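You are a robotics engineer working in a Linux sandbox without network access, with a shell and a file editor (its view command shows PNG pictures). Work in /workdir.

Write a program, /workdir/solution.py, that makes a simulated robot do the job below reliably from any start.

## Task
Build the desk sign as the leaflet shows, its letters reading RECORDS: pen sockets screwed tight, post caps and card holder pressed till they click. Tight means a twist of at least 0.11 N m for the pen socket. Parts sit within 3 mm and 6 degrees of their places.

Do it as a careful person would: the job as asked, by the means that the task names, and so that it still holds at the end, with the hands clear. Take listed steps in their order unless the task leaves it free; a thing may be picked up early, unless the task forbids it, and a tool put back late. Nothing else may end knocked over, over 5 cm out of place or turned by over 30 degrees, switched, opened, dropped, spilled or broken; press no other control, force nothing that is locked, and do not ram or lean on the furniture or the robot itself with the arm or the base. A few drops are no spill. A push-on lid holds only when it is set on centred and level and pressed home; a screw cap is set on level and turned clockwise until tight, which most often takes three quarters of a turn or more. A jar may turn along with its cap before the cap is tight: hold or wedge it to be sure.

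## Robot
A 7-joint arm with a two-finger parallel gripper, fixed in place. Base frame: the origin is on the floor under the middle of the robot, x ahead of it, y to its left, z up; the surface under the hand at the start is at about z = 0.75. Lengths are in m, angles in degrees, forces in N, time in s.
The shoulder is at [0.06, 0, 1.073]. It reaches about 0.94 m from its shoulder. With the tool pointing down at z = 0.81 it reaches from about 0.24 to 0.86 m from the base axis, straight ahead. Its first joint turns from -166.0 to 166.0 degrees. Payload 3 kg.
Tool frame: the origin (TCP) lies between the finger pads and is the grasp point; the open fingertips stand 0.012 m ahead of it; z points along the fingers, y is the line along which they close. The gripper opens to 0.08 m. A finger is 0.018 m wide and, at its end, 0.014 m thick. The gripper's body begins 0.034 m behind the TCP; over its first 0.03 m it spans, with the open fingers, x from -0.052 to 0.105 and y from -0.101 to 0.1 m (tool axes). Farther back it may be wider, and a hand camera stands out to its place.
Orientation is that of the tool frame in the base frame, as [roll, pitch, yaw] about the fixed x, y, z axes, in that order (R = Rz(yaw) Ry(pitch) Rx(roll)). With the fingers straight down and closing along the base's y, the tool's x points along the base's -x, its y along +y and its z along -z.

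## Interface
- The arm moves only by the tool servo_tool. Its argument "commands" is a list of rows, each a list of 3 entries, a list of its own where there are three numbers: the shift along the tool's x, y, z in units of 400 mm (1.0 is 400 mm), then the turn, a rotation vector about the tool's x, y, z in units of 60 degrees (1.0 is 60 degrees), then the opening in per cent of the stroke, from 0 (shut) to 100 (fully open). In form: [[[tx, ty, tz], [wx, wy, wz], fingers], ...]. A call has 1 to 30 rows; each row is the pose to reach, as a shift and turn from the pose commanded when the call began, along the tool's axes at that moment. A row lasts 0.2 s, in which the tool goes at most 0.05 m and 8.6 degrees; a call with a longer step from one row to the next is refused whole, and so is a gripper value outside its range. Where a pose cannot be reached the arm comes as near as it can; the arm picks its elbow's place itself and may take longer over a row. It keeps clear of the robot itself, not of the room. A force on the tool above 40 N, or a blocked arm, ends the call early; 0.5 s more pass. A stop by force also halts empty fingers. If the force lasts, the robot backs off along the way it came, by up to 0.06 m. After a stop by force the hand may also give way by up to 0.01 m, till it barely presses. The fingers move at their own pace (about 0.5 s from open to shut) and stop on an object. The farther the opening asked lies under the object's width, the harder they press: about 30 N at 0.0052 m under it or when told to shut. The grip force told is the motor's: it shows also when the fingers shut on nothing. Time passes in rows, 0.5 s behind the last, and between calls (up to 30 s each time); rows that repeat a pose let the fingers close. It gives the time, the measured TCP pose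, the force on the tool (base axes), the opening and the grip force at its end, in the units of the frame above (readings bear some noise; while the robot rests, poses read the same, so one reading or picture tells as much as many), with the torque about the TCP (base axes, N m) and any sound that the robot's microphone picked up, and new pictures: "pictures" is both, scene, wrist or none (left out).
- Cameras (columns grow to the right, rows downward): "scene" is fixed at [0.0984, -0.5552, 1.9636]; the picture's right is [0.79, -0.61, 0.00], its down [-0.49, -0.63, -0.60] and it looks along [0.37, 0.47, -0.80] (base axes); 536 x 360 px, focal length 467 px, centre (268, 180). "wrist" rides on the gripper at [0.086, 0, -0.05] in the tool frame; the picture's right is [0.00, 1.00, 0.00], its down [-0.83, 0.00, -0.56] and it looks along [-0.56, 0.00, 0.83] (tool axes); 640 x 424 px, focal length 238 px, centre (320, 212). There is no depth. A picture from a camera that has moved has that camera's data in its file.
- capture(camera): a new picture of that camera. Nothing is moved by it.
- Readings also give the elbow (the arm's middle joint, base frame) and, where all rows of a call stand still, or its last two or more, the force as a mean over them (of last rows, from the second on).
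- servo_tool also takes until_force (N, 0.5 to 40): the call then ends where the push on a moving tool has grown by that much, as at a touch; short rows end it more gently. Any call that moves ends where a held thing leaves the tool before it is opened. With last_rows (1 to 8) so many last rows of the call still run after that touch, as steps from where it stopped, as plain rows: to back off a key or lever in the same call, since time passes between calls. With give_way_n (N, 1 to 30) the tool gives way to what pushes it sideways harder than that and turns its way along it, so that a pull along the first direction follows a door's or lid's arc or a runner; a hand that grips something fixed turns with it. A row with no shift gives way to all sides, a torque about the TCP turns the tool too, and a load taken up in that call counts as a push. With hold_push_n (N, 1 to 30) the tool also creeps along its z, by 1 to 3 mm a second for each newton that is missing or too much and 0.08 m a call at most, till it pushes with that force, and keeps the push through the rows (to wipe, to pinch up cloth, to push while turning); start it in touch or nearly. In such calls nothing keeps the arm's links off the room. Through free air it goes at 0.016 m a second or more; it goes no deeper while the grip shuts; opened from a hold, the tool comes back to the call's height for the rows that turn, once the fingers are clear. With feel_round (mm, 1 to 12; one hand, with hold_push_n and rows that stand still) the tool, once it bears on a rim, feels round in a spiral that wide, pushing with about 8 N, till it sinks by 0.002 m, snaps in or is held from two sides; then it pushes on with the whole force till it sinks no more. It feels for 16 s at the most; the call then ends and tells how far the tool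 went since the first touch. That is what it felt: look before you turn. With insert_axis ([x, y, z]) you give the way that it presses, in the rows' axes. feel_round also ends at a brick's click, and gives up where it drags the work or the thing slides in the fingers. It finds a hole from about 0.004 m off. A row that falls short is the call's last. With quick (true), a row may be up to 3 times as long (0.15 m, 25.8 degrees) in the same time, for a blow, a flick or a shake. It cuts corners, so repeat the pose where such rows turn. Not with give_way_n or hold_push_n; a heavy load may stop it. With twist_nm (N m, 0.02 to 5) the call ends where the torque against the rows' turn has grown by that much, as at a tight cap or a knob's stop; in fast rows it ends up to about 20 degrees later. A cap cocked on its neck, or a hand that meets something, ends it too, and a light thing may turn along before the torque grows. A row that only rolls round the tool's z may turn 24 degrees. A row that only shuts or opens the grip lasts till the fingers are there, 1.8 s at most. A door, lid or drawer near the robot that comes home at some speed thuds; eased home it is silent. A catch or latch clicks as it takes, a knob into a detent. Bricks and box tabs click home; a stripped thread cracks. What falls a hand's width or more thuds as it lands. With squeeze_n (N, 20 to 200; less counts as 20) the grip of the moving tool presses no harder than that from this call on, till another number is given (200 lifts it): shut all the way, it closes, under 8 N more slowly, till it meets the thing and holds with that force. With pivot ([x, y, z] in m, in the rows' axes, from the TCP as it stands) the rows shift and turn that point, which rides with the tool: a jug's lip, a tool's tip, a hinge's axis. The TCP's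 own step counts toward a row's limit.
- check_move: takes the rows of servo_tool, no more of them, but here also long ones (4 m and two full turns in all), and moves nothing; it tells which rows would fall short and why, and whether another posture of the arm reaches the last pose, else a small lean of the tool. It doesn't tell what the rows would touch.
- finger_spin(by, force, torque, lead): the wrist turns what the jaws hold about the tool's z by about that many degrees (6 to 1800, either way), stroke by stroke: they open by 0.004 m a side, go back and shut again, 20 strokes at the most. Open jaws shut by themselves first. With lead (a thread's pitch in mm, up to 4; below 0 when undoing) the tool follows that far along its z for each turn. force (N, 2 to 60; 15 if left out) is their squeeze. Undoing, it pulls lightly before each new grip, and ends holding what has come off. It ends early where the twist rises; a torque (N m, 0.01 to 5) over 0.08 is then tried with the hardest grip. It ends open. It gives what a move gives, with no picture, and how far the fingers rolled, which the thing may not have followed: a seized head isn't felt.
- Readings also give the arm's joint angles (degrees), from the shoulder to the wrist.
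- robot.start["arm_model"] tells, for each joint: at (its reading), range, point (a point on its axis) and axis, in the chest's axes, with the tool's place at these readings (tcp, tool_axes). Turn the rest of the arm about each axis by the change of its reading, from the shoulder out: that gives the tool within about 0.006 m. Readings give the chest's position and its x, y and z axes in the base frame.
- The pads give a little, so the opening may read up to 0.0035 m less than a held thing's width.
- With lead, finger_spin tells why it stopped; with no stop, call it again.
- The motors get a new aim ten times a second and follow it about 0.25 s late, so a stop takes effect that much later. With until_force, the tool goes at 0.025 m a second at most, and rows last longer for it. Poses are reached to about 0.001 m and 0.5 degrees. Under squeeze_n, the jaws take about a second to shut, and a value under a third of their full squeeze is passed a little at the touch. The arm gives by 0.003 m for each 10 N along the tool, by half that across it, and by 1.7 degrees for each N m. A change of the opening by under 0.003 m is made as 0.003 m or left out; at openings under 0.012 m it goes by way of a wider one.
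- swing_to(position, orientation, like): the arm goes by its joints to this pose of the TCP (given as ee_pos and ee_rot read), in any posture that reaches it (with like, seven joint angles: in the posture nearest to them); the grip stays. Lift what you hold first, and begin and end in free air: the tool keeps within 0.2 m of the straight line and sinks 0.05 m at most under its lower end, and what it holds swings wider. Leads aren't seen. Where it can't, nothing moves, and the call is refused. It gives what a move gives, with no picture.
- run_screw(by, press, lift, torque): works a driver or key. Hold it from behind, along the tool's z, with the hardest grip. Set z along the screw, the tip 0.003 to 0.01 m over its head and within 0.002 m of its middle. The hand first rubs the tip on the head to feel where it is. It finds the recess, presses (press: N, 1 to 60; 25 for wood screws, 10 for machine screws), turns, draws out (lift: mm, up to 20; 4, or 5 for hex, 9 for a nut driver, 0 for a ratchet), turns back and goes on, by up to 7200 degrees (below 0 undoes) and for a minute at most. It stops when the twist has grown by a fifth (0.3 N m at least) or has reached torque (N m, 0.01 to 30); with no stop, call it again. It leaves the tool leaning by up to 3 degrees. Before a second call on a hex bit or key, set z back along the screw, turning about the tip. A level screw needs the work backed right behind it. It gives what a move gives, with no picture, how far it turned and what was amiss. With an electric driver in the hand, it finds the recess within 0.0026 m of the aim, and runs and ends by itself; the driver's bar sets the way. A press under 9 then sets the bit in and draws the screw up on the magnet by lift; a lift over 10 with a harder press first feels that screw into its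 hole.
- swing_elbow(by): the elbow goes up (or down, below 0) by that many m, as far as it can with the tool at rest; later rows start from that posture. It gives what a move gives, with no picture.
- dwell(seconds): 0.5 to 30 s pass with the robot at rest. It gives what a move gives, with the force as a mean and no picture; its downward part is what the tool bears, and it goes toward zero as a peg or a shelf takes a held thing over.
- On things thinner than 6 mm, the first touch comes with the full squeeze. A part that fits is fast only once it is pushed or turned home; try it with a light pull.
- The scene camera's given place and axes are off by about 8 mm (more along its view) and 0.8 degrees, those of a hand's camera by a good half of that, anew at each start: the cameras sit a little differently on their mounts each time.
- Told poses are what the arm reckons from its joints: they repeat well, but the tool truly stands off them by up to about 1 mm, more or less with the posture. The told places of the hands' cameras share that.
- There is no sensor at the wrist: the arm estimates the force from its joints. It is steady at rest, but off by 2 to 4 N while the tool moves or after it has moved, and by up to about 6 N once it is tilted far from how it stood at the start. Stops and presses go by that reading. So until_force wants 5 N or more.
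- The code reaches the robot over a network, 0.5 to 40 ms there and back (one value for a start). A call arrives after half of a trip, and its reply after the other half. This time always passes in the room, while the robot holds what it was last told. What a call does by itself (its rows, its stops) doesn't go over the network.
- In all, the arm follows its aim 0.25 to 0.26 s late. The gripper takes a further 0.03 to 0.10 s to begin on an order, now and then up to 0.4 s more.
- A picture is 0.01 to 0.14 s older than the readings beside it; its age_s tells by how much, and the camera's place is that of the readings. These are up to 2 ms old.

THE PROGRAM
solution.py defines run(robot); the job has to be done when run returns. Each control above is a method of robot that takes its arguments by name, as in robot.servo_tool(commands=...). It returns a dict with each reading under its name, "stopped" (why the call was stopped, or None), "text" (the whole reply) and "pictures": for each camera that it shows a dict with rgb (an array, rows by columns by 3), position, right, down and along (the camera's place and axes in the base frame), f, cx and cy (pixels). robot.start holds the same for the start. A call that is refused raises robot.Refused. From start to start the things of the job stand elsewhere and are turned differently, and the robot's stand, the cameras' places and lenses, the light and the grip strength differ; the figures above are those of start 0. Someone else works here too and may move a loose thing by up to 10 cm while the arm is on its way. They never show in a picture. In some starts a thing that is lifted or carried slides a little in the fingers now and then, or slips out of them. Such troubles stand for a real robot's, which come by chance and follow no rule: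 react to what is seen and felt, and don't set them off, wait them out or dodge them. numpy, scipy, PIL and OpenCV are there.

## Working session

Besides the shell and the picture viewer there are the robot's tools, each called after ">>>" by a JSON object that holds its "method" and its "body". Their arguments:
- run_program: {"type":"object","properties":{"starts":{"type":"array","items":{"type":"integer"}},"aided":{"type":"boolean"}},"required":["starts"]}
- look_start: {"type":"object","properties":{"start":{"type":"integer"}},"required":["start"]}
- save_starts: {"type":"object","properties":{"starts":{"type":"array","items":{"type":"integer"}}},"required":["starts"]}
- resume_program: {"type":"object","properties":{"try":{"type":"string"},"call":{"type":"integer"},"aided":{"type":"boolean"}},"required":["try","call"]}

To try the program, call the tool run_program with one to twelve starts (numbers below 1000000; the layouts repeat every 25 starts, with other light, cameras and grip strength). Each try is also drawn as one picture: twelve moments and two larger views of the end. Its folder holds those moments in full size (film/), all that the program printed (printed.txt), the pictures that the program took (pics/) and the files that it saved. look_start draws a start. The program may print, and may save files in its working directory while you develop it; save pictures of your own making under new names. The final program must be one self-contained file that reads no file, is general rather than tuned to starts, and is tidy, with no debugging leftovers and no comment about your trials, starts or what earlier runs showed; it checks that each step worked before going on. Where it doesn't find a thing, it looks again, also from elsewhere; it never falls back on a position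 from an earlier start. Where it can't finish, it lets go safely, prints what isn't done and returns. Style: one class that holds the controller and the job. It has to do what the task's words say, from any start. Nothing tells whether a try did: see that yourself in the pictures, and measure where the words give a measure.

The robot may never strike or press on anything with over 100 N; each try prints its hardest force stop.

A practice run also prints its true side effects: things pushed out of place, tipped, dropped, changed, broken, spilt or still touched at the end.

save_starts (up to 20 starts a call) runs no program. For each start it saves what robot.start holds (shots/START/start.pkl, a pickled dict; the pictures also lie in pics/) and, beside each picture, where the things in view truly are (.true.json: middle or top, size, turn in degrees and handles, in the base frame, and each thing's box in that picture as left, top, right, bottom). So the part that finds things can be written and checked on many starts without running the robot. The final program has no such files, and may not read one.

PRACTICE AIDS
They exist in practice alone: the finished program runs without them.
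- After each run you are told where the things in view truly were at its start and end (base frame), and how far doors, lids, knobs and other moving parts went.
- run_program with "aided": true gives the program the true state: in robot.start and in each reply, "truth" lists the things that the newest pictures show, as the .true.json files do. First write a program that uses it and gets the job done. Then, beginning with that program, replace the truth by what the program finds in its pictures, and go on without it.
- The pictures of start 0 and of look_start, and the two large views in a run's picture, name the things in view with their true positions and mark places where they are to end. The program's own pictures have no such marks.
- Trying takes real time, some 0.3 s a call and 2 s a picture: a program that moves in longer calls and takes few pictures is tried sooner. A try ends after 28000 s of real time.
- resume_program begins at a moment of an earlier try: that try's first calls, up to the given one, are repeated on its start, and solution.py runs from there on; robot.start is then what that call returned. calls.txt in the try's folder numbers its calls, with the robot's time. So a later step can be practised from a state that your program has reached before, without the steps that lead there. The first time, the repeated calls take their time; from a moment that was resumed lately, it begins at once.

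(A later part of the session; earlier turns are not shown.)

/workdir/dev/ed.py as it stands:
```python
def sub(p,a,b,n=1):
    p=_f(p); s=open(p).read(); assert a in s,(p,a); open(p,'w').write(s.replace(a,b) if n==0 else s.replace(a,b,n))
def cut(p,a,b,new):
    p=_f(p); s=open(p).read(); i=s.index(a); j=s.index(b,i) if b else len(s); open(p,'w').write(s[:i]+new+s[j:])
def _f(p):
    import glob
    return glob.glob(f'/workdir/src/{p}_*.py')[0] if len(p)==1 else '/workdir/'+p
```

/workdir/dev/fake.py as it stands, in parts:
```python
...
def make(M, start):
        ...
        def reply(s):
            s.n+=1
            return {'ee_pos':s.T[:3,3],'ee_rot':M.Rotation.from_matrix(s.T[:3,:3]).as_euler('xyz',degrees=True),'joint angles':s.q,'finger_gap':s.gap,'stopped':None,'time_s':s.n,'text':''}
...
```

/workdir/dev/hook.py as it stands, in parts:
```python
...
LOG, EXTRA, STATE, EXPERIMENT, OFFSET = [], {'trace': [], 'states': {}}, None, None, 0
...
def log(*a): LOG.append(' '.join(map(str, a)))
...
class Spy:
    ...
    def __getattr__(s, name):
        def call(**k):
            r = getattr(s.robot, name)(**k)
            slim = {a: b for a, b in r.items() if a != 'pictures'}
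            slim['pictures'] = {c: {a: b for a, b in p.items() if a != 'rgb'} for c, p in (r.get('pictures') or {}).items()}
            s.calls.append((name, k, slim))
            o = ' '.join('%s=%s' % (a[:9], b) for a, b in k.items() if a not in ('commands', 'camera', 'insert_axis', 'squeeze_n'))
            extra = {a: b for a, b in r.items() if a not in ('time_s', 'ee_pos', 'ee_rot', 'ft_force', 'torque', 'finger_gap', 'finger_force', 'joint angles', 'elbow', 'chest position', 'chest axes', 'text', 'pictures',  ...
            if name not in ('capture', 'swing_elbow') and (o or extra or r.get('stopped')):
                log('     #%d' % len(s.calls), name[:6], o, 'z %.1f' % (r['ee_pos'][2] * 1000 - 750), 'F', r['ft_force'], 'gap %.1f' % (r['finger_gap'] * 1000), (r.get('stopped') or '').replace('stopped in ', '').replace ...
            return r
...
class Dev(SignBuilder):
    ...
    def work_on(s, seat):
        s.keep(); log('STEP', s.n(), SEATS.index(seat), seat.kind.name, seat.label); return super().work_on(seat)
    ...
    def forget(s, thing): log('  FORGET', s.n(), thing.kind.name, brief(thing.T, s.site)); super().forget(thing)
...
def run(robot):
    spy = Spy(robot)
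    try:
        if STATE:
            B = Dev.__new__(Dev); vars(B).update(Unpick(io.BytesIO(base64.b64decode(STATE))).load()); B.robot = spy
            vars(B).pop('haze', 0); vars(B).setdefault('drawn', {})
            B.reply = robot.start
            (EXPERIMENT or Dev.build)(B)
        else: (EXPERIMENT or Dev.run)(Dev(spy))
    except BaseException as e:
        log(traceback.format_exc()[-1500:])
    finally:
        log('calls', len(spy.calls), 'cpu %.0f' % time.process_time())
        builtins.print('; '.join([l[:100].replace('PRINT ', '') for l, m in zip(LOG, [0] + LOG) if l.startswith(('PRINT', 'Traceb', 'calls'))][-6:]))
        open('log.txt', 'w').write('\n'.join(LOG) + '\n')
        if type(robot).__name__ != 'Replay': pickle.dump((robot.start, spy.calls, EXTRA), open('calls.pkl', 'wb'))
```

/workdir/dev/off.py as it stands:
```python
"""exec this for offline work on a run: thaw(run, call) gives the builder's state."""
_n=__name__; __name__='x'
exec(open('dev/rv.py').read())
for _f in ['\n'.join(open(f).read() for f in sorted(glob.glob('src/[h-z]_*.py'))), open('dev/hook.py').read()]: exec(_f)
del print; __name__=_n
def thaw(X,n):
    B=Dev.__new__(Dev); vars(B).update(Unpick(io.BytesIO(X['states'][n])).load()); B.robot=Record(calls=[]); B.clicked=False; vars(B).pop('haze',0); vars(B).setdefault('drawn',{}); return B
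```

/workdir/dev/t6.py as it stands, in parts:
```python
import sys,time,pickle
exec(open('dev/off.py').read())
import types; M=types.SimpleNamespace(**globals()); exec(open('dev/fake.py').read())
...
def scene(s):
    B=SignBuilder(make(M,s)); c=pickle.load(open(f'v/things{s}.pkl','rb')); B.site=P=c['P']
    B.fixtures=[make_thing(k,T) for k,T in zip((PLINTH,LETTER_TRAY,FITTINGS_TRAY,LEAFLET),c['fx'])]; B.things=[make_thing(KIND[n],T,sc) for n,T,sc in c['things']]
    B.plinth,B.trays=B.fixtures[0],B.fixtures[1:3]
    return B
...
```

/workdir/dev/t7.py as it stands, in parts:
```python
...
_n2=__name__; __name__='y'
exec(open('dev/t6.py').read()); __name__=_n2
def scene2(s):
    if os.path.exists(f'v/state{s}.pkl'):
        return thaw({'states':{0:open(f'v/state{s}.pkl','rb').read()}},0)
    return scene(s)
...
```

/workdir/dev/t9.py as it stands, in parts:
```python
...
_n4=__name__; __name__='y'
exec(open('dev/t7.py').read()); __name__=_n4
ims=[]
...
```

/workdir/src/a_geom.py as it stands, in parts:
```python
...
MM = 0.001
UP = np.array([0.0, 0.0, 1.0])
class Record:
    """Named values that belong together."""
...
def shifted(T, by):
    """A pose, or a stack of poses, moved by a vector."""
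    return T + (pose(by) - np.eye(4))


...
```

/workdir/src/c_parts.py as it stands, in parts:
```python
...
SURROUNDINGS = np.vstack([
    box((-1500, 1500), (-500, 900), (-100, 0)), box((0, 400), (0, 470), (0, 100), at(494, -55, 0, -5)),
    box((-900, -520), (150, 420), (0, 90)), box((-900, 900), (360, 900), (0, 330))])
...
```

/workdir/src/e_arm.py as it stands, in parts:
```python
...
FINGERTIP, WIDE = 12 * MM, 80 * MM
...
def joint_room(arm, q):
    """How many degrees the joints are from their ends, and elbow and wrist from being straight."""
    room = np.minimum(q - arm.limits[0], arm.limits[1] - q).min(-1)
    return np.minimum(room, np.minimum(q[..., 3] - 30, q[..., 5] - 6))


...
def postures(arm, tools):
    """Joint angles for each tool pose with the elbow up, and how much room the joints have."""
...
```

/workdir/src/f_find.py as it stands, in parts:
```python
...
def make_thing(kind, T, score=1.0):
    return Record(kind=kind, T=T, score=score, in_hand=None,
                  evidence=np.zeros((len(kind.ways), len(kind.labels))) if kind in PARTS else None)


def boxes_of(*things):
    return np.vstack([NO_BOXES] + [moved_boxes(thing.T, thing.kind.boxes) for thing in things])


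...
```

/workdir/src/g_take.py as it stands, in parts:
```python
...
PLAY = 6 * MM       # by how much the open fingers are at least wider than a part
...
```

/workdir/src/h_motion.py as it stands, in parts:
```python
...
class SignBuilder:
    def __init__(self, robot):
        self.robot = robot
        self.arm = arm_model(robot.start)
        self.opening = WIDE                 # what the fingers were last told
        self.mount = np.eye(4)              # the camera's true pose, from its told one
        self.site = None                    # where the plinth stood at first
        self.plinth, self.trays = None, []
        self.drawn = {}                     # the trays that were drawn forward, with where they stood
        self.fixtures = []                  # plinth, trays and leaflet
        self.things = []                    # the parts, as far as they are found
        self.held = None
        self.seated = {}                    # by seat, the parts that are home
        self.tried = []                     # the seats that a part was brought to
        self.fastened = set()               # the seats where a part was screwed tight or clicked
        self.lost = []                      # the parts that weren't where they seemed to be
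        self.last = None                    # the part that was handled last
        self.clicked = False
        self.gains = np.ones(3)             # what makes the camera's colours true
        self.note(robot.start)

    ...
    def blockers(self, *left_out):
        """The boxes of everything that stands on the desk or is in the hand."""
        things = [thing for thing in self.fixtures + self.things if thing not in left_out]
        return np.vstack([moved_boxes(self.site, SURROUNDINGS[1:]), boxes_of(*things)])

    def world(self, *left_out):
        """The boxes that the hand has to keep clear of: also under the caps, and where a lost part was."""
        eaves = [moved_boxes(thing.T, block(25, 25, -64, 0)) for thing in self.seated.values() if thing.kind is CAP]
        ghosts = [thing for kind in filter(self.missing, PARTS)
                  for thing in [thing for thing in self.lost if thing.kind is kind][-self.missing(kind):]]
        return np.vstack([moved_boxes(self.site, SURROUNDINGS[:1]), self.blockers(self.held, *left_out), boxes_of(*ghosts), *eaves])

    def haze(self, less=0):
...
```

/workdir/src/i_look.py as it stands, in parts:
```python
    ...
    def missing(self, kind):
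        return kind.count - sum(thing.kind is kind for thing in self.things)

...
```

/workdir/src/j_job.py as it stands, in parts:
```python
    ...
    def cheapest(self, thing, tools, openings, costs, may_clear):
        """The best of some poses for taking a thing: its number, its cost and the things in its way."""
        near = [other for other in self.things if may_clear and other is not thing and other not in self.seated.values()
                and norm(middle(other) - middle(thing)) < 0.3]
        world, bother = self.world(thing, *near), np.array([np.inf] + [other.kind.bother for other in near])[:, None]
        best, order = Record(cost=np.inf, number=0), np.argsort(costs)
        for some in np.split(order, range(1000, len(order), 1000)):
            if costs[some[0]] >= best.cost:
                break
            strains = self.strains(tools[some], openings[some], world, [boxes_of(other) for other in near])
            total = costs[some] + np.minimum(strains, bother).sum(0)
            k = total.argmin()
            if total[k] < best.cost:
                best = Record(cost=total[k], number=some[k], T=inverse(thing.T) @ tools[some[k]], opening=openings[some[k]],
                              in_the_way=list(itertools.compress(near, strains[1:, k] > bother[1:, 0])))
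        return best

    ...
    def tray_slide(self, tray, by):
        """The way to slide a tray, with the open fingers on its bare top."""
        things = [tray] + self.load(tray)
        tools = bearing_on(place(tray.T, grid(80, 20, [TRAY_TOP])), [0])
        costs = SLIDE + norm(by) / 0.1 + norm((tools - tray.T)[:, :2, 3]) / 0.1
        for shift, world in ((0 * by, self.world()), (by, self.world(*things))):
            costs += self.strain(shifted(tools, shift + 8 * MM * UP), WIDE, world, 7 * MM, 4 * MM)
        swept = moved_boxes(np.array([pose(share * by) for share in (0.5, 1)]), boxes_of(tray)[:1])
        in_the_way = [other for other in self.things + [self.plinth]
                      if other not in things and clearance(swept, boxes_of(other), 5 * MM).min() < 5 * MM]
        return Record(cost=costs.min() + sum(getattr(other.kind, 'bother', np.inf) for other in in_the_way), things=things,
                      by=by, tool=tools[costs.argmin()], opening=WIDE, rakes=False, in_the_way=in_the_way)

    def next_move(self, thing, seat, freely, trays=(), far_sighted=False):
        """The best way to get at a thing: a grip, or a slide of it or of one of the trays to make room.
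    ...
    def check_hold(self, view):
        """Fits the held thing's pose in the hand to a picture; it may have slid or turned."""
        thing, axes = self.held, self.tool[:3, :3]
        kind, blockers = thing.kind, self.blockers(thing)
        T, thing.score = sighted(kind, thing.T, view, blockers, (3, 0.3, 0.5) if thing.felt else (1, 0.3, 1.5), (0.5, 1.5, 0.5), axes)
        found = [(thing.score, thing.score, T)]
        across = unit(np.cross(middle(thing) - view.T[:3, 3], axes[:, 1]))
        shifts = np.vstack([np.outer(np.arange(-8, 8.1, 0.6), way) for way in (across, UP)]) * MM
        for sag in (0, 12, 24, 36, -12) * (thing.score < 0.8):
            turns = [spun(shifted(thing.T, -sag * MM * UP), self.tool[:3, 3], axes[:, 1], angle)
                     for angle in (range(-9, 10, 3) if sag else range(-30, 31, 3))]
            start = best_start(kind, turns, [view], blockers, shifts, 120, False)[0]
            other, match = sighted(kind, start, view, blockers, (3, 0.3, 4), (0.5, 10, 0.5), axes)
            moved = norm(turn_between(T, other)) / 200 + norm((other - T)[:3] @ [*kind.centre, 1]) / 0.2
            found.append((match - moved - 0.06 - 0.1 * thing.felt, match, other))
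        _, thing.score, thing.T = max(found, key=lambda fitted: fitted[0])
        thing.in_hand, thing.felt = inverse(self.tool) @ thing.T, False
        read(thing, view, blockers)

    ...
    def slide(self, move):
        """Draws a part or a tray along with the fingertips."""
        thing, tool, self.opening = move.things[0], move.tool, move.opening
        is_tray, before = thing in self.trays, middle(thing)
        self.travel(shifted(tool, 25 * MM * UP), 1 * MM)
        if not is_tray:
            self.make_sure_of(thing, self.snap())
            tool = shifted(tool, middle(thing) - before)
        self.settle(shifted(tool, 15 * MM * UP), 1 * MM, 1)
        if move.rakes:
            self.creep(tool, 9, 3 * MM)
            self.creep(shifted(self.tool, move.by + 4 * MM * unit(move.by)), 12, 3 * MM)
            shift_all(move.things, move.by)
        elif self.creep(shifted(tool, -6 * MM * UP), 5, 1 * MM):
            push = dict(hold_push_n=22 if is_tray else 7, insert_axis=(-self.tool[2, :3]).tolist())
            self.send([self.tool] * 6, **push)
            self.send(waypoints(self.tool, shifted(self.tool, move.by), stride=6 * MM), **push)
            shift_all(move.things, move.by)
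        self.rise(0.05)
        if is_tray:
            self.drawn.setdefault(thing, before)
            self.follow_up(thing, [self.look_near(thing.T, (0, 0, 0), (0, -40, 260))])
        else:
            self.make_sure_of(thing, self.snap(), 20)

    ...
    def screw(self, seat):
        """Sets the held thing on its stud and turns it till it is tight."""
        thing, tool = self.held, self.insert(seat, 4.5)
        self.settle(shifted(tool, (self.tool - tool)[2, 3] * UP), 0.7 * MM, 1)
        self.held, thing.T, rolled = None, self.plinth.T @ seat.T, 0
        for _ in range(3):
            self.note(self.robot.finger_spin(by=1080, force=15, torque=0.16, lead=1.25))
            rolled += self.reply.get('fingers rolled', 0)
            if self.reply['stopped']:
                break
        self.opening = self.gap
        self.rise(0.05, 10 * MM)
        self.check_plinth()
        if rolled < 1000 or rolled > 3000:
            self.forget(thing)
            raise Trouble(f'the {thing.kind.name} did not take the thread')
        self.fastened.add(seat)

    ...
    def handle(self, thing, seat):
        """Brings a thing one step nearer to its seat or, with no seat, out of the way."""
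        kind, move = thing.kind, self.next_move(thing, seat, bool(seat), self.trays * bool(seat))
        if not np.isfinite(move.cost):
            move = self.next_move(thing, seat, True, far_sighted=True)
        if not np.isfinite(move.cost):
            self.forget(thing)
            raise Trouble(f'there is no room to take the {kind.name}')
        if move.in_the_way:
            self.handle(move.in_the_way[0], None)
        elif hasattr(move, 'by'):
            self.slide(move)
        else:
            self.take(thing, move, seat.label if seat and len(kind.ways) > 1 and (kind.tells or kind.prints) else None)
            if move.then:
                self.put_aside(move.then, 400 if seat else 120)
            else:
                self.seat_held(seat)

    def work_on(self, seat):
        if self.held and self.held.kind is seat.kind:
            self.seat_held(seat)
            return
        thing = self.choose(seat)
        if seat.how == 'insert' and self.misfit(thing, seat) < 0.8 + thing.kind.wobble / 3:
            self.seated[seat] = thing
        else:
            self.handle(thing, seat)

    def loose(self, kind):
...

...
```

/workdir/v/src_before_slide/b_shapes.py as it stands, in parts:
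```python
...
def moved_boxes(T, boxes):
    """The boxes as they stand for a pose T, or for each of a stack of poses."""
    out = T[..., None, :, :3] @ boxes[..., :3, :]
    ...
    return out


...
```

View /workdir/v/a.png

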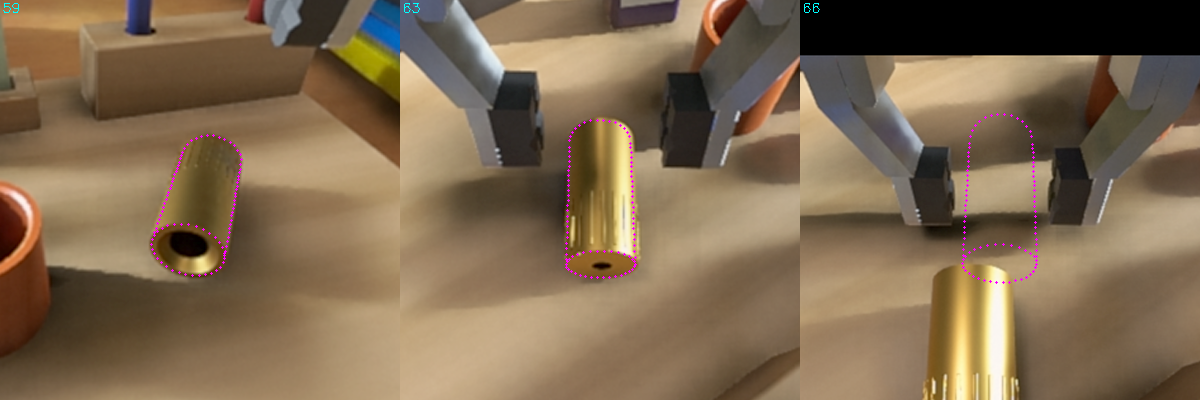

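```bash
cd /workdir && cat > /tmp/e7.py <<'EOF'
exec(open('dev/ed.py').read())
sub('j','for sag in (0, 12, 24, 36, -12) * (thing.score < 0.8):','for sag in (0, 12, 24, 36, -12) if thing.score < 0.8 else ():')
sub('j','''        if not np.isfinite(move.cost):
            move = self.next_move(thing, seat, True, far_sighted=True)
        if not np.isfinite(move.cost):
            self.forget(thing)
''','''        for slack in (0, 1.5 * MM, 3 * MM) if seat else ():
            if not np.isfinite(move.cost):
                self.slack = slack
                move = self.next_move(thing, seat, True, self.trays, True)
        if not np.isfinite(move.cost):
            thing.bother = np.inf
            if seat:
                self.forget(thing)
''')
sub('j',"[other.kind.bother for other in near]","[other.bother for other in near]")
sub('j',"sum(getattr(other.kind, 'bother', np.inf) for other in in_the_way)","sum(other.bother for other in in_the_way)")
sub('f',"    return Record(kind=kind, T=T, score=score, in_hand=None,\n","    return Record(kind=kind, T=T, score=score, in_hand=None, bother=getattr(kind, 'bother', np.inf),\n")
sub('j','''    def work_on(self, seat):
''','''    def work_on(self, seat):
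        self.slack = 0.0
''')
sub('h','''        self.clicked = False
        self.gains''','''        self.slack = 0.0                    # how much of the margin round things is given up in a tight place
        self.clicked = False
        self.gains''')
sub('h','''        return np.vstack([moved_boxes(self.site, SURROUNDINGS[:1]), self.blockers(self.held, *left_out), boxes_of(*ghosts), *eaves])
''','''        boxes = np.vstack([self.blockers(self.held, *left_out), boxes_of(*ghosts), *eaves])
        boxes[:, 3, :3] = np.maximum(boxes[:, 3, :3] - self.slack, 2.5 * MM)
        return np.vstack([moved_boxes(self.site, SURROUNDINGS[:1]), boxes])
''')
sub('dev/off.py',"vars(B).setdefault('drawn',{}); return B","vars(B).setdefault('drawn',{}); B.slack=0\n    for t in B.things+B.fixtures: t.bother=getattr(t.kind,'bother',np.inf); t.felt=False\n    return B")
sub('dev/t6.py',"    B.plinth,B.trays=","    B.slack=0; B.plinth,B.trays=")
sub('dev/hook.py',"if l.startswith(('PRINT', 'Traceb', 'calls'))","if l.startswith(('PRINT', 'Traceb', 'calls', 'CRASH'))")
sub('dev/hook.py',"        log(traceback.format_exc()[-1500:])","        log(traceback.format_exc()[-1500:]); log('CRASH', repr(e))")
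EOF
python /tmp/e7.py; cat dev/savestate.py; cat > dev/smoke.py <<'EOF'
"""smoke.py LAYOUT...: the whole job on a kinematic stand-in, with sight taken for granted."""
_n5=__name__; __name__='y'
exec(open('dev/t7.py').read()); __name__=_n5
real=dict(sighted=sighted,fit=fit,best_start=best_start); count=[0]
def sighted(shape,T,*a):
    count[0]+=1
    if count[0]%7==0: real['sighted'](shape,T,*a)
    return T,.7+.2*(count[0]%5>0)+np.float64(0)
def fit(shape,T,*a,**k): return T,np.float64(.9)
def best_start(shape,poses,views,blockers,shifts,*a): return poses[len(poses)//2],real['best_start'](shape,poses[:1],views,blockers,shifts[:3],*a)[1]
def read(*a): pass
def turn_right_way(*a): return 9,False
class Smoke(Dev):
    def keep(s): pass
    def choose_letter(s,loose,seat): return s.last if s.last in loose else loose[0]
    def look_again(s,t): pass
    def seek(s,kind):
        for t in s.lost[::-1]:
            if s.missing(t.kind) and t not in s.things: s.things.append(t)
    def review(s,views): pass
    def take(s,t,g,label=None): s.robot.width=g.opening-PLAY if not g.rough else min(f.width for f in t.kind.faces); super().take(t,g,label)
    def slide(s,m): s.robot.width=0; super().slide(m)
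    def creep(s,goal,force=7,*a,**k):
        if force==5: super().creep(shifted(goal,6*MM*UP),force,*a,**k); return True
        if force==6: super().creep(shifted(goal,12*MM*UP),force,*a,**k); return True
        return super().creep(goal,force,*a,**k)
for s in map(int,sys.argv[1:]):
    t0=time.time(); B=scene2(s); B.__class__=Smoke; R=make(M,s); R.arm=B.arm; R.q=B.joints; R.T=B.tool; R.calls=[]; R.width=0; R.rows=0; servo=R.servo_tool
    def servo_tool(commands,**k):
        R.calls.append(0); R.rows+=len(commands)+2.5; r=servo(commands,**k); R.gap=r['finger_gap']=max(commands[-1][2]*WIDE/100,R.width if R.gap>=R.width-1e-4 else 0); r['ft_force']=[0,0,0]
        assert M.joint_room(R.arm,R.q)>-4,('JOINTS',np.round(R.q))
        if k.get('hold_push_n')==30: r['heard']='snap'
        return r
    def spin(**k): R.gap=.03; return {**R.reply(),'ft_force':[0,0,0],'fingers rolled':1400,'stopped':'tight'}
    def elbow(by): R.q=postures(R.arm,[R.T])[0][0]; return {**R.reply(),'ft_force':[0,0,0]}
    R.servo_tool,R.finger_spin,R.swing_elbow=servo_tool,spin,elbow; B.robot=R; B.reply={'ft_force':[0,0,0]}; LOG.clear()
    for t in B.things: t.evidence=t.evidence*0
    B.find_plinth=B.survey=lambda:None
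    import builtins; print=lambda *a:log('PRINT',*a)
    try: B.run()
    except Exception: log('PRINT',traceback.format_exc()[-700:])
    print=builtins.print; open(f'/tmp/smoke{s}.txt','w').write('\n'.join(LOG))
    print(s,'%d takes %d slides, %.0f s moving, cpu %.0f:'%(sum('TAKE' in l for l in LOG),sum('SLIDE' in l for l in LOG),R.rows*.2,time.time()-t0),'; '.join(l[6:] for l in LOG if l.startswith('PRINT'))[-900:],flush=True)
EOF
python dev/savestate.py 26; (OMP_NUM_THREADS=1 timeout 560 python dev/smoke.py 10 1 > /tmp/a.txt 2>&1 & OMP_NUM_THREADS=1 timeout 560 python dev/smoke.py 15 7 > /tmp/b.txt 2>&1; wait); cat /tmp/a.txt /tmp/b.txt
```

```text
import sys,pickle,glob,re
for d in sorted(glob.glob('runs/0[1-9][0-9]_start*')):
    if int(d[5:8])<int(sys.argv[1]): continue
    try: X=pickle.load(open(d+'/calls.pkl','rb'))[2]
    except Exception as e: continue
    n=min(X.get('states',{}) or [0])
    if 30<n<80: open('v/state%d.pkl'%(int(d.split('start')[1])%25),'wb').write(X['states'][n]); print(d,n)
runs/026_start26 47
runs/026_start32 48
runs/026_start37 52
runs/026_start39 56
runs/026_start41 50
runs/026_start42 52
runs/026_start43 55
runs/026_start44 49
runs/026_start45 48
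runs/026_start46 50
runs/026_start60 49
runs/026_start65 49
10 25 takes 3 slides, 713 s moving, cpu 39: the sign is built
1 22 takes 2 slides, 619 s moving, cpu 58: no letter is to be seen; no letter is to be seen; no letter is to be seen; no letter is to be seen; no letter is to be seen; not done: letter S, red pen, blue pen
15 24 takes 4 slides, 704 s moving, cpu 49: the sign is built
7 24 takes 1 slides, 644 s moving, cpu 49: there is no room to take the pen socket; the sign is built
```

```bash
cd /workdir && ls && wc -l src/*.py dev/*.py && ls runs | tail -20
```

```text
dev
pics
runs
shots
solution.py
src
start0
v
    93 src/a_geom.py
   151 src/b_shapes.py
   123 src/c_parts.py
   213 src/d_vision.py
   128 src/e_arm.py
   171 src/f_find.py
   122 src/g_read.py
   194 src/g_take.py
   226 src/h_motion.py
   221 src/i_look.py
   568 src/j_job.py
    44 dev/ba.py
    42 dev/base.py
    10 dev/build.py
     7 dev/c1.py
     4 dev/cache_things.py
     8 dev/cl.py
    14 dev/clr.py
    32 dev/coarse.py
    12 dev/col.py
    21 dev/col2.py
    13 dev/crop.py
    18 dev/d2.py
    48 dev/d3.py
    46 dev/d4.py
    17 dev/d5.py
     8 dev/d6.py
    12 dev/d7.py
    33 dev/d8.py
    16 dev/d9.py
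    34 dev/data.py
    54 dev/dims.py
     7 dev/ed.py
    28 dev/faces.py
    18 dev/fake.py
    14 dev/handview.py
    94 dev/hook.py
    29 dev/iktest.py
    26 dev/meas.py
    17 dev/mont.py
    18 dev/o2.py
    19 dev/o3.py
     9 dev/off.py
    15 dev/orth.py
    40 dev/rv.py
     7 dev/savestate.py
    14 dev/se.py
    43 dev/smoke.py
    20 dev/stats.py
    51 dev/survey_job.py
    61 dev/t1.py
     6 dev/t10.py
    19 dev/t11.py
     9 dev/t12.py
    14 dev/t13.py
     6 dev/t14.py
    11 dev/t15.py
    17 dev/t16.py
    22 dev/t17.py
    21 dev/t18.py
    23 dev/t19.py
    11 dev/t2.py
    14 dev/t20.py
     9 dev/t21.py
    12 dev/t22.py
    26 dev/t23.py
    13 dev/t24.py
    18 dev/t3.py
    16 dev/t4.py
     9 dev/t5.py
    33 dev/t6.py
    39 dev/t7.py
    14 dev/t8.py
    25 dev/t9.py
     7 dev/tri.py
     9 dev/u1.py
    12 dev/u2.py
    10 dev/u3.py
    21 dev/u4.py
    13 dev/u5.py
    24 dev/u6.py
    18 dev/u7.py
     9 dev/u8.py
    10 dev/watch.py
    10 dev/x1.py
    11 dev/x2.py
     7 dev/x20.py
    35 dev/x21.py
     5 dev/x3.py
  3821 total
025_start30
025_start31
025_start33
025_start34
025_start35
025_start36
025_start38
025_start40
026_start26
026_start32
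026_start37
026_start39
026_start41
026_start42
026_start43
026_start44
026_start45
026_start46
026_start60
026_start65
```

```bash
cd /workdir && cat dev/hook.py && cat dev/smoke.py && cat dev/lg.sh && for d in runs/026_*; do echo $d; grep SURVEY $d/log.txt | cut -c1-200; done
```

```text
import pickle, time, traceback, functools
LOG, EXTRA, STATE, EXPERIMENT, OFFSET = [], {'trace': [], 'states': {}}, None, None, 0
import io, base64
SHARED = {n: v for n, v in globals().items() if isinstance(v, Record) and n.isupper()}
SHARED.update({'SEAT%d' % k: v for k, v in enumerate(globals().get('SEATS', []))})
class Pick(pickle.Pickler):
    def persistent_id(s, o):
        if isinstance(o, Record): return next((n for n, v in SHARED.items() if v is o), None)
    def reducer_override(s, o):
        return NotImplemented
class Unpick(pickle.Unpickler):
    def persistent_load(s, n): return SHARED[n]
    def find_class(s, m, n): return Record if n == 'Record' else super().find_class(m, n)
import sys, types
sys.modules.setdefault('rec', types.ModuleType('rec')).Record = Record; Record.__module__ = 'rec'
def freeze(B):
    f = io.BytesIO(); Pick(f).dump({k: v for k, v in vars(B).items() if k not in ('robot', 'reply')}); return f.getvalue()
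import builtins
def log(*a): LOG.append(' '.join(map(str, a)))
def print(*a): log('PRINT', *a)
class Spy:
    def __init__(s, robot):
        s.robot, s.start, s.Refused, s.calls, s.pics = robot, robot.start, robot.Refused, [('skip', {}, {'pictures': {}})] * OFFSET, 0
    def __getattr__(s, name):
        def call(**k):
            r = getattr(s.robot, name)(**k)
            slim = {a: b for a, b in r.items() if a != 'pictures'}
            slim['pictures'] = {c: {a: b for a, b in p.items() if a != 'rgb'} for c, p in (r.get('pictures') or {}).items()}
            s.calls.append((name, k, slim))
            o = ' '.join('%s=%s' % (a[:9], b) for a, b in k.items() if a not in ('commands', 'camera', 'insert_axis', 'squeeze_n'))
            extra = {a: b for a, b in r.items() if a not in ('time_s', 'ee_pos', 'ee_rot', 'ft_force', 'torque', 'finger_gap', 'finger_force', 'joint angles', 'elbow', 'chest position', 'chest axes', 'text', 'pictures', 'stopped', 'truth') and not a.startswith(('joints allow', 'stopped in', 'mean force', 'stops so'))}
            if name not in ('capture', 'swing_elbow') and (o or extra or r.get('stopped')):
                log('     #%d' % len(s.calls), name[:6], o, 'z %.1f' % (r['ee_pos'][2] * 1000 - 750), 'F', r['ft_force'], 'gap %.1f' % (r['finger_gap'] * 1000), (r.get('stopped') or '').replace('stopped in ', '').replace('the force on the tool changed by as much as was asked', 'touch').split(';')[0], extra or '')
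            return r
        return call
def brief(T, P):
    U = inverse(P) @ T; e = Rotation.from_matrix(U[:3, :3]).as_euler('xyz', degrees=True)
    return '(%.1f %.1f %.1f | %.1f %.1f %.1f)' % (*U[:3, 3] / MM, *e)
def delta(A, B, c=np.zeros(3), axes=np.eye(3)):
    return '[%.1f %.1f %.1f | %.1f %.1f %.1f]' % (*(place(B, c) - place(A, c)) @ axes / MM, *turn_between(A, B) @ axes)
class Dev(SignBuilder):
    def keep(s): EXTRA['states'][len(s.robot.calls)] = freeze(s)
    def work_on(s, seat):
        s.keep(); log('STEP', s.n(), SEATS.index(seat), seat.kind.name, seat.label); return super().work_on(seat)
    def misfit(s, thing, seat):
        m = super().misfit(thing, seat)
        if m < 3: log('   misfit %.2f' % m)
        return m
    def forget(s, thing): log('  FORGET', s.n(), thing.kind.name, brief(thing.T, s.site)); super().forget(thing)
    def adopt(s, *a):
        k = len(s.things); super().adopt(*a)
        if EXTRA.get('surveyed') or STATE:
            for t in s.things[k:]: log('  FOUND', s.n(), t.kind.name, '%.2f' % t.score, brief(t.T, s.site))
    def bring_over(s, *a): s.keep(); log('  OVER', s.n()); r = s.goal = super().bring_over(*a); s.keep(); return r
    def n(s): return '#%d' % len(s.robot.calls)
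    def tr(s, name, T): EXTRA['trace'].append((len(s.robot.calls), name, T)); EXTRA.update(mount=s.mount, gains=s.gains, plinth=s.site)
    def survey(s):
        super().survey(); EXTRA['surveyed'] = 1; log('SURVEY', s.n(), 'plinth', np.round(s.site[:3, 3], 4), round(heading(s.site[:3, 0]), 2), ' '.join(f'{t.kind.name[-6:]}:{t.score:.2f}' for t in s.things), 'missing', [k.name for k in PARTS if s.missing(k)])
    def refit(s, thing, view, *a):
        T = thing.T
        try: return super().refit(thing, view, *a)
        finally: s.tr(thing.kind.name, thing.T); log('   refit', s.n(), thing.kind.name, '%.2f' % thing.score, brief(thing.T, s.site), delta(T, thing.T, thing.kind.centre, s.site[:3, :3]), np.round(np.sort(np.max(thing.evidence, 1))[::-1][:2], 1) if len(thing.evidence) > 1 else '')
    def check_hold(s, view):
        T = s.held.T; super().check_hold(view); s.tr(s.held.kind.name, s.held.T); log('   hold', s.n(), '%.2f' % s.held.score, delta(T, s.held.T, s.held.kind.centre, s.tool[:3, :3]))
    def seat_seen(s, seat, view):
        T = super().seat_seen(seat, view); log('   seat', delta(s.plinth.T @ seat.T, T, axes=s.site[:3, :3])); return T
    def take(s, thing, grip, label=None):
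        log('  TAKE', s.n(), thing.kind.name, label, brief(thing.T, s.site), 'tool', brief(thing.T @ grip.T, s.site), 'open %.0f cost %.1f' % (grip.opening / MM, grip.cost), 'rough' if grip.rough else 'aside' if grip.then else 'home', 'cpu %.0f' % time.process_time())
        super().take(thing, grip, label)
    def slide(s, m):
        log('  SLIDE', s.n(), 'tray' if m.things[0] in s.trays else m.things[0].kind.name, brief(m.things[0].T, s.site), 'by', np.round(m.by @ s.site[:3, :3] / MM), 'tool', brief(m.tool, s.site), 'cost %.1f' % m.cost); super().slide(m)
    def insert(s, seat, *a):
        r = super().insert(seat, *a); log('   inserted', s.n(), delta(s.goal, s.held.T, axes=s.site[:3, :3])); return r
    def follow_up(s, top, views, *a):
        T = top.T; m = super().follow_up(top, views, *a); s.tr('plinth', s.plinth.T); log('   follow', s.n(), 'plinth' if top is s.plinth else 'tray', '%.2f' % m, delta(T, top.T, axes=s.site[:3, :3])); return m
    def seek(s, kind):
        m = s.missing(kind); super().seek(kind)
        if m: log('  SEEK', s.n(), kind.name, m, '->', s.missing(kind))
def run(robot):
    spy = Spy(robot)
    try:
        if STATE:
            B = Dev.__new__(Dev); vars(B).update(Unpick(io.BytesIO(base64.b64decode(STATE))).load()); B.robot = spy
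            vars(B).pop('haze', 0); vars(B).setdefault('drawn', {})
            B.reply = robot.start
            (EXPERIMENT or Dev.build)(B)
        else: (EXPERIMENT or Dev.run)(Dev(spy))
    except BaseException as e:
        log(traceback.format_exc()[-1500:]); log('CRASH', repr(e))
    finally:
        log('calls', len(spy.calls), 'cpu %.0f' % time.process_time())
        builtins.print('; '.join([l[:100].replace('PRINT ', '') for l, m in zip(LOG, [0] + LOG) if l.startswith(('PRINT', 'Traceb', 'calls', 'CRASH'))][-6:]))
        open('log.txt', 'w').write('\n'.join(LOG) + '\n')
        if type(robot).__name__ != 'Replay': pickle.dump((robot.start, spy.calls, EXTRA), open('calls.pkl', 'wb'))
"""smoke.py LAYOUT...: the whole job on a kinematic stand-in, with sight taken for granted."""
_n5=__name__; __name__='y'
exec(open('dev/t7.py').read()); __name__=_n5
real=dict(sighted=sighted,fit=fit,best_start=best_start); count=[0]
def sighted(shape,T,*a):
    count[0]+=1
    if count[0]%7==0: real['sighted'](shape,T,*a)
    return T,.7+.2*(count[0]%5>0)+np.float64(0)
def fit(shape,T,*a,**k): return T,np.float64(.9)
def best_start(shape,poses,views,blockers,shifts,*a): return poses[len(poses)//2],real['best_start'](shape,poses[:1],views,blockers,shifts[:3],*a)[1]
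def read(*a): pass
def turn_right_way(*a): return 9,False
class Smoke(Dev):
    def keep(s): pass
    def choose_letter(s,loose,seat): return s.last if s.last in loose else loose[0]
    def look_again(s,t): pass
    def seek(s,kind):
        for t in s.lost[::-1]:
            if s.missing(t.kind) and t not in s.things: s.things.append(t)
    def review(s,views): pass
    def take(s,t,g,label=None): s.robot.width=g.opening-PLAY if not g.rough else min(f.width for f in t.kind.faces); super().take(t,g,label)
    def slide(s,m): s.robot.width=0; super().slide(m)
    def creep(s,goal,force=7,*a,**k):
        if force==5: super().creep(shifted(goal,6*MM*UP),force,*a,**k); return True
        if force==6: super().creep(shifted(goal,12*MM*UP),force,*a,**k); return True
        return super().creep(goal,force,*a,**k)
for s in map(int,sys.argv[1:]):
    t0=time.time(); B=scene2(s); B.__class__=Smoke; R=make(M,s); R.arm=B.arm; R.q=B.joints; R.T=B.tool; R.calls=[]; R.width=0; R.rows=0; servo=R.servo_tool
    def servo_tool(commands,**k):
        R.calls.append(0); R.rows+=len(commands)+2.5; r=servo(commands,**k); R.gap=r['finger_gap']=max(commands[-1][2]*WIDE/100,R.width if R.gap>=R.width-1e-4 else 0); r['ft_force']=[0,0,0]
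        assert M.joint_room(R.arm,R.q)>-4,('JOINTS',np.round(R.q))
        if k.get('hold_push_n')==30: r['heard']='snap'
        return r
    def spin(**k): R.gap=.03; return {**R.reply(),'ft_force':[0,0,0],'fingers rolled':1400,'stopped':'tight'}
    def elbow(by): R.q=postures(R.arm,[R.T])[0][0]; return {**R.reply(),'ft_force':[0,0,0]}
    R.servo_tool,R.finger_spin,R.swing_elbow=servo_tool,spin,elbow; B.robot=R; B.reply={'ft_force':[0,0,0]}; LOG.clear()
    for t in B.things: t.evidence=t.evidence*0
    B.find_plinth=B.survey=lambda:None
    import builtins; print=lambda *a:log('PRINT',*a)
    try: B.run()
    except Exception: log('PRINT',traceback.format_exc()[-700:])
    print=builtins.print; open(f'/tmp/smoke{s}.txt','w').write('\n'.join(LOG))
    print(s,'%d takes %d slides, %.0f s moving, cpu %.0f:'%(sum('TAKE' in l for l in LOG),sum('SLIDE' in l for l in LOG),R.rows*.2,time.time()-t0),'; '.join(l[6:] for l in LOG if l.startswith('PRINT'))[-900:],flush=True)
#!/bin/bash
# lg.sh RUN FROMPATTERN [lines] [width]
f=$(ls -d runs/$1 runs/$1* 2>/dev/null | head -1)/log.txt
awk -v p="$2" '$0~p{s=1} s' $f | grep -v "^  File\|^    [a-z(~]\|^        " | sed "s/,\? *{\?'stops so far': '[^']*'}\?//" | grep -v "servo_  z .* gap [0-9.]* *$" | uniq | head -${3:-60} | cut -c1-${4:-170}
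runs/026_start26
SURVEY #47 plinth [0.5851 0.0101 0.75  ] -89.88 d pack:0.92 letter:0.83 letter:0.83 ue pen:0.80 post:0.75 letter:0.74 ed pen:0.74  plate:0.73 post:0.68 letter:0.61 socket:0.84 ip pot:0.79 st cap:0.75 
runs/026_start32
SURVEY #48 plinth [0.5845 0.0093 0.75  ] -89.96 letter:0.86 d pack:0.85 ue pen:0.85 letter:0.80 letter:0.78 ed pen:0.74 letter:0.74 post:0.72 letter:0.69 letter:0.68 post:0.67  plate:0.40 letter:0.89 
runs/026_start37
SURVEY #52 plinth [ 0.6849 -0.0401  0.75  ] -89.98 d pack:0.87 letter:0.84 ed pen:0.82 ue pen:0.82 letter:0.82 letter:0.78 letter:0.78 letter:0.74 post:0.70 letter:0.70  plate:0.65 post:0.63 letter:0.
runs/026_start39
SURVEY #56 plinth [0.6356 0.0093 0.75  ] -90.0  plate:0.84 d pack:0.82 ue pen:0.74 letter:0.73 post:0.72 post:0.68 letter:0.67 ed pen:0.66 letter:0.62 letter:0.52 letter:0.48 st cap:0.75 st cap:0.73 h
runs/026_start41
SURVEY #50 plinth [ 0.5952 -0.0424  0.75  ] -94.43  plate:0.89 d pack:0.88 letter:0.81 letter:0.74 post:0.70 letter:0.69 ed pen:0.62 post:0.60 ue pen:0.59 letter:0.90 letter:0.88 letter:0.88 letter:0.
runs/026_start42
SURVEY #52 plinth [0.6349 0.0588 0.75  ] -89.94 ed pen:0.82 letter:0.81 d pack:0.79 letter:0.70 letter:0.66 ue pen:0.65 post:0.64 post:0.63  plate:0.41 letter:0.84 letter:0.83 letter:0.82 st cap:0.81 
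runs/026_start43
SURVEY #55 plinth [ 0.6351 -0.04    0.75  ] -89.95 d pack:0.84 letter:0.78 letter:0.74 ed pen:0.73 letter:0.71 letter:0.69 post:0.69 ue pen:0.67 letter:0.67 post:0.58  plate:0.55 letter:0.83 ip pot:0.
runs/026_start44
SURVEY #49 plinth [ 0.6354 -0.0896  0.75  ] -90.11 d pack:0.86 letter:0.78 letter:0.77 letter:0.75 letter:0.73 post:0.71 letter:0.68 ed pen:0.65 post:0.63  plate:0.60 ue pen:0.50 letter:0.92 letter:0.
runs/026_start45
SURVEY #48 plinth [0.5895 0.005  0.75  ] -88.9 d pack:0.84 letter:0.80 letter:0.75  plate:0.68 post:0.68 letter:0.68 letter:0.63 post:0.60 ed pen:0.60 ue pen:0.53 letter:0.84 letter:0.83 letter:0.80 s
runs/026_start46
SURVEY #50 plinth [0.6349 0.0601 0.75  ] -89.9 ed pen:0.87 d pack:0.82 ue pen:0.81 letter:0.76 letter:0.70 post:0.67 letter:0.67 letter:0.65 post:0.63  plate:0.58 letter:0.87 socket:0.78 letter:0.78 s
runs/026_start60
SURVEY #49 plinth [ 0.6355 -0.1402  0.75  ] -89.92 d pack:0.87 ue pen:0.84 ed pen:0.83 letter:0.83  plate:0.78 letter:0.78 letter:0.74 post:0.73 post:0.73 letter:0.89 letter:0.83 ip pot:0.81 letter:0.
runs/026_start65
SURVEY #49 plinth [ 0.6412 -0.0952  0.75  ] -90.0 d pack:0.86 ue pen:0.84 letter:0.83 letter:0.81 letter:0.79  plate:0.74 ed pen:0.73 post:0.72 post:0.66 letter:0.66 letter:0.63 st cap:0.81 letter:0.8
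```

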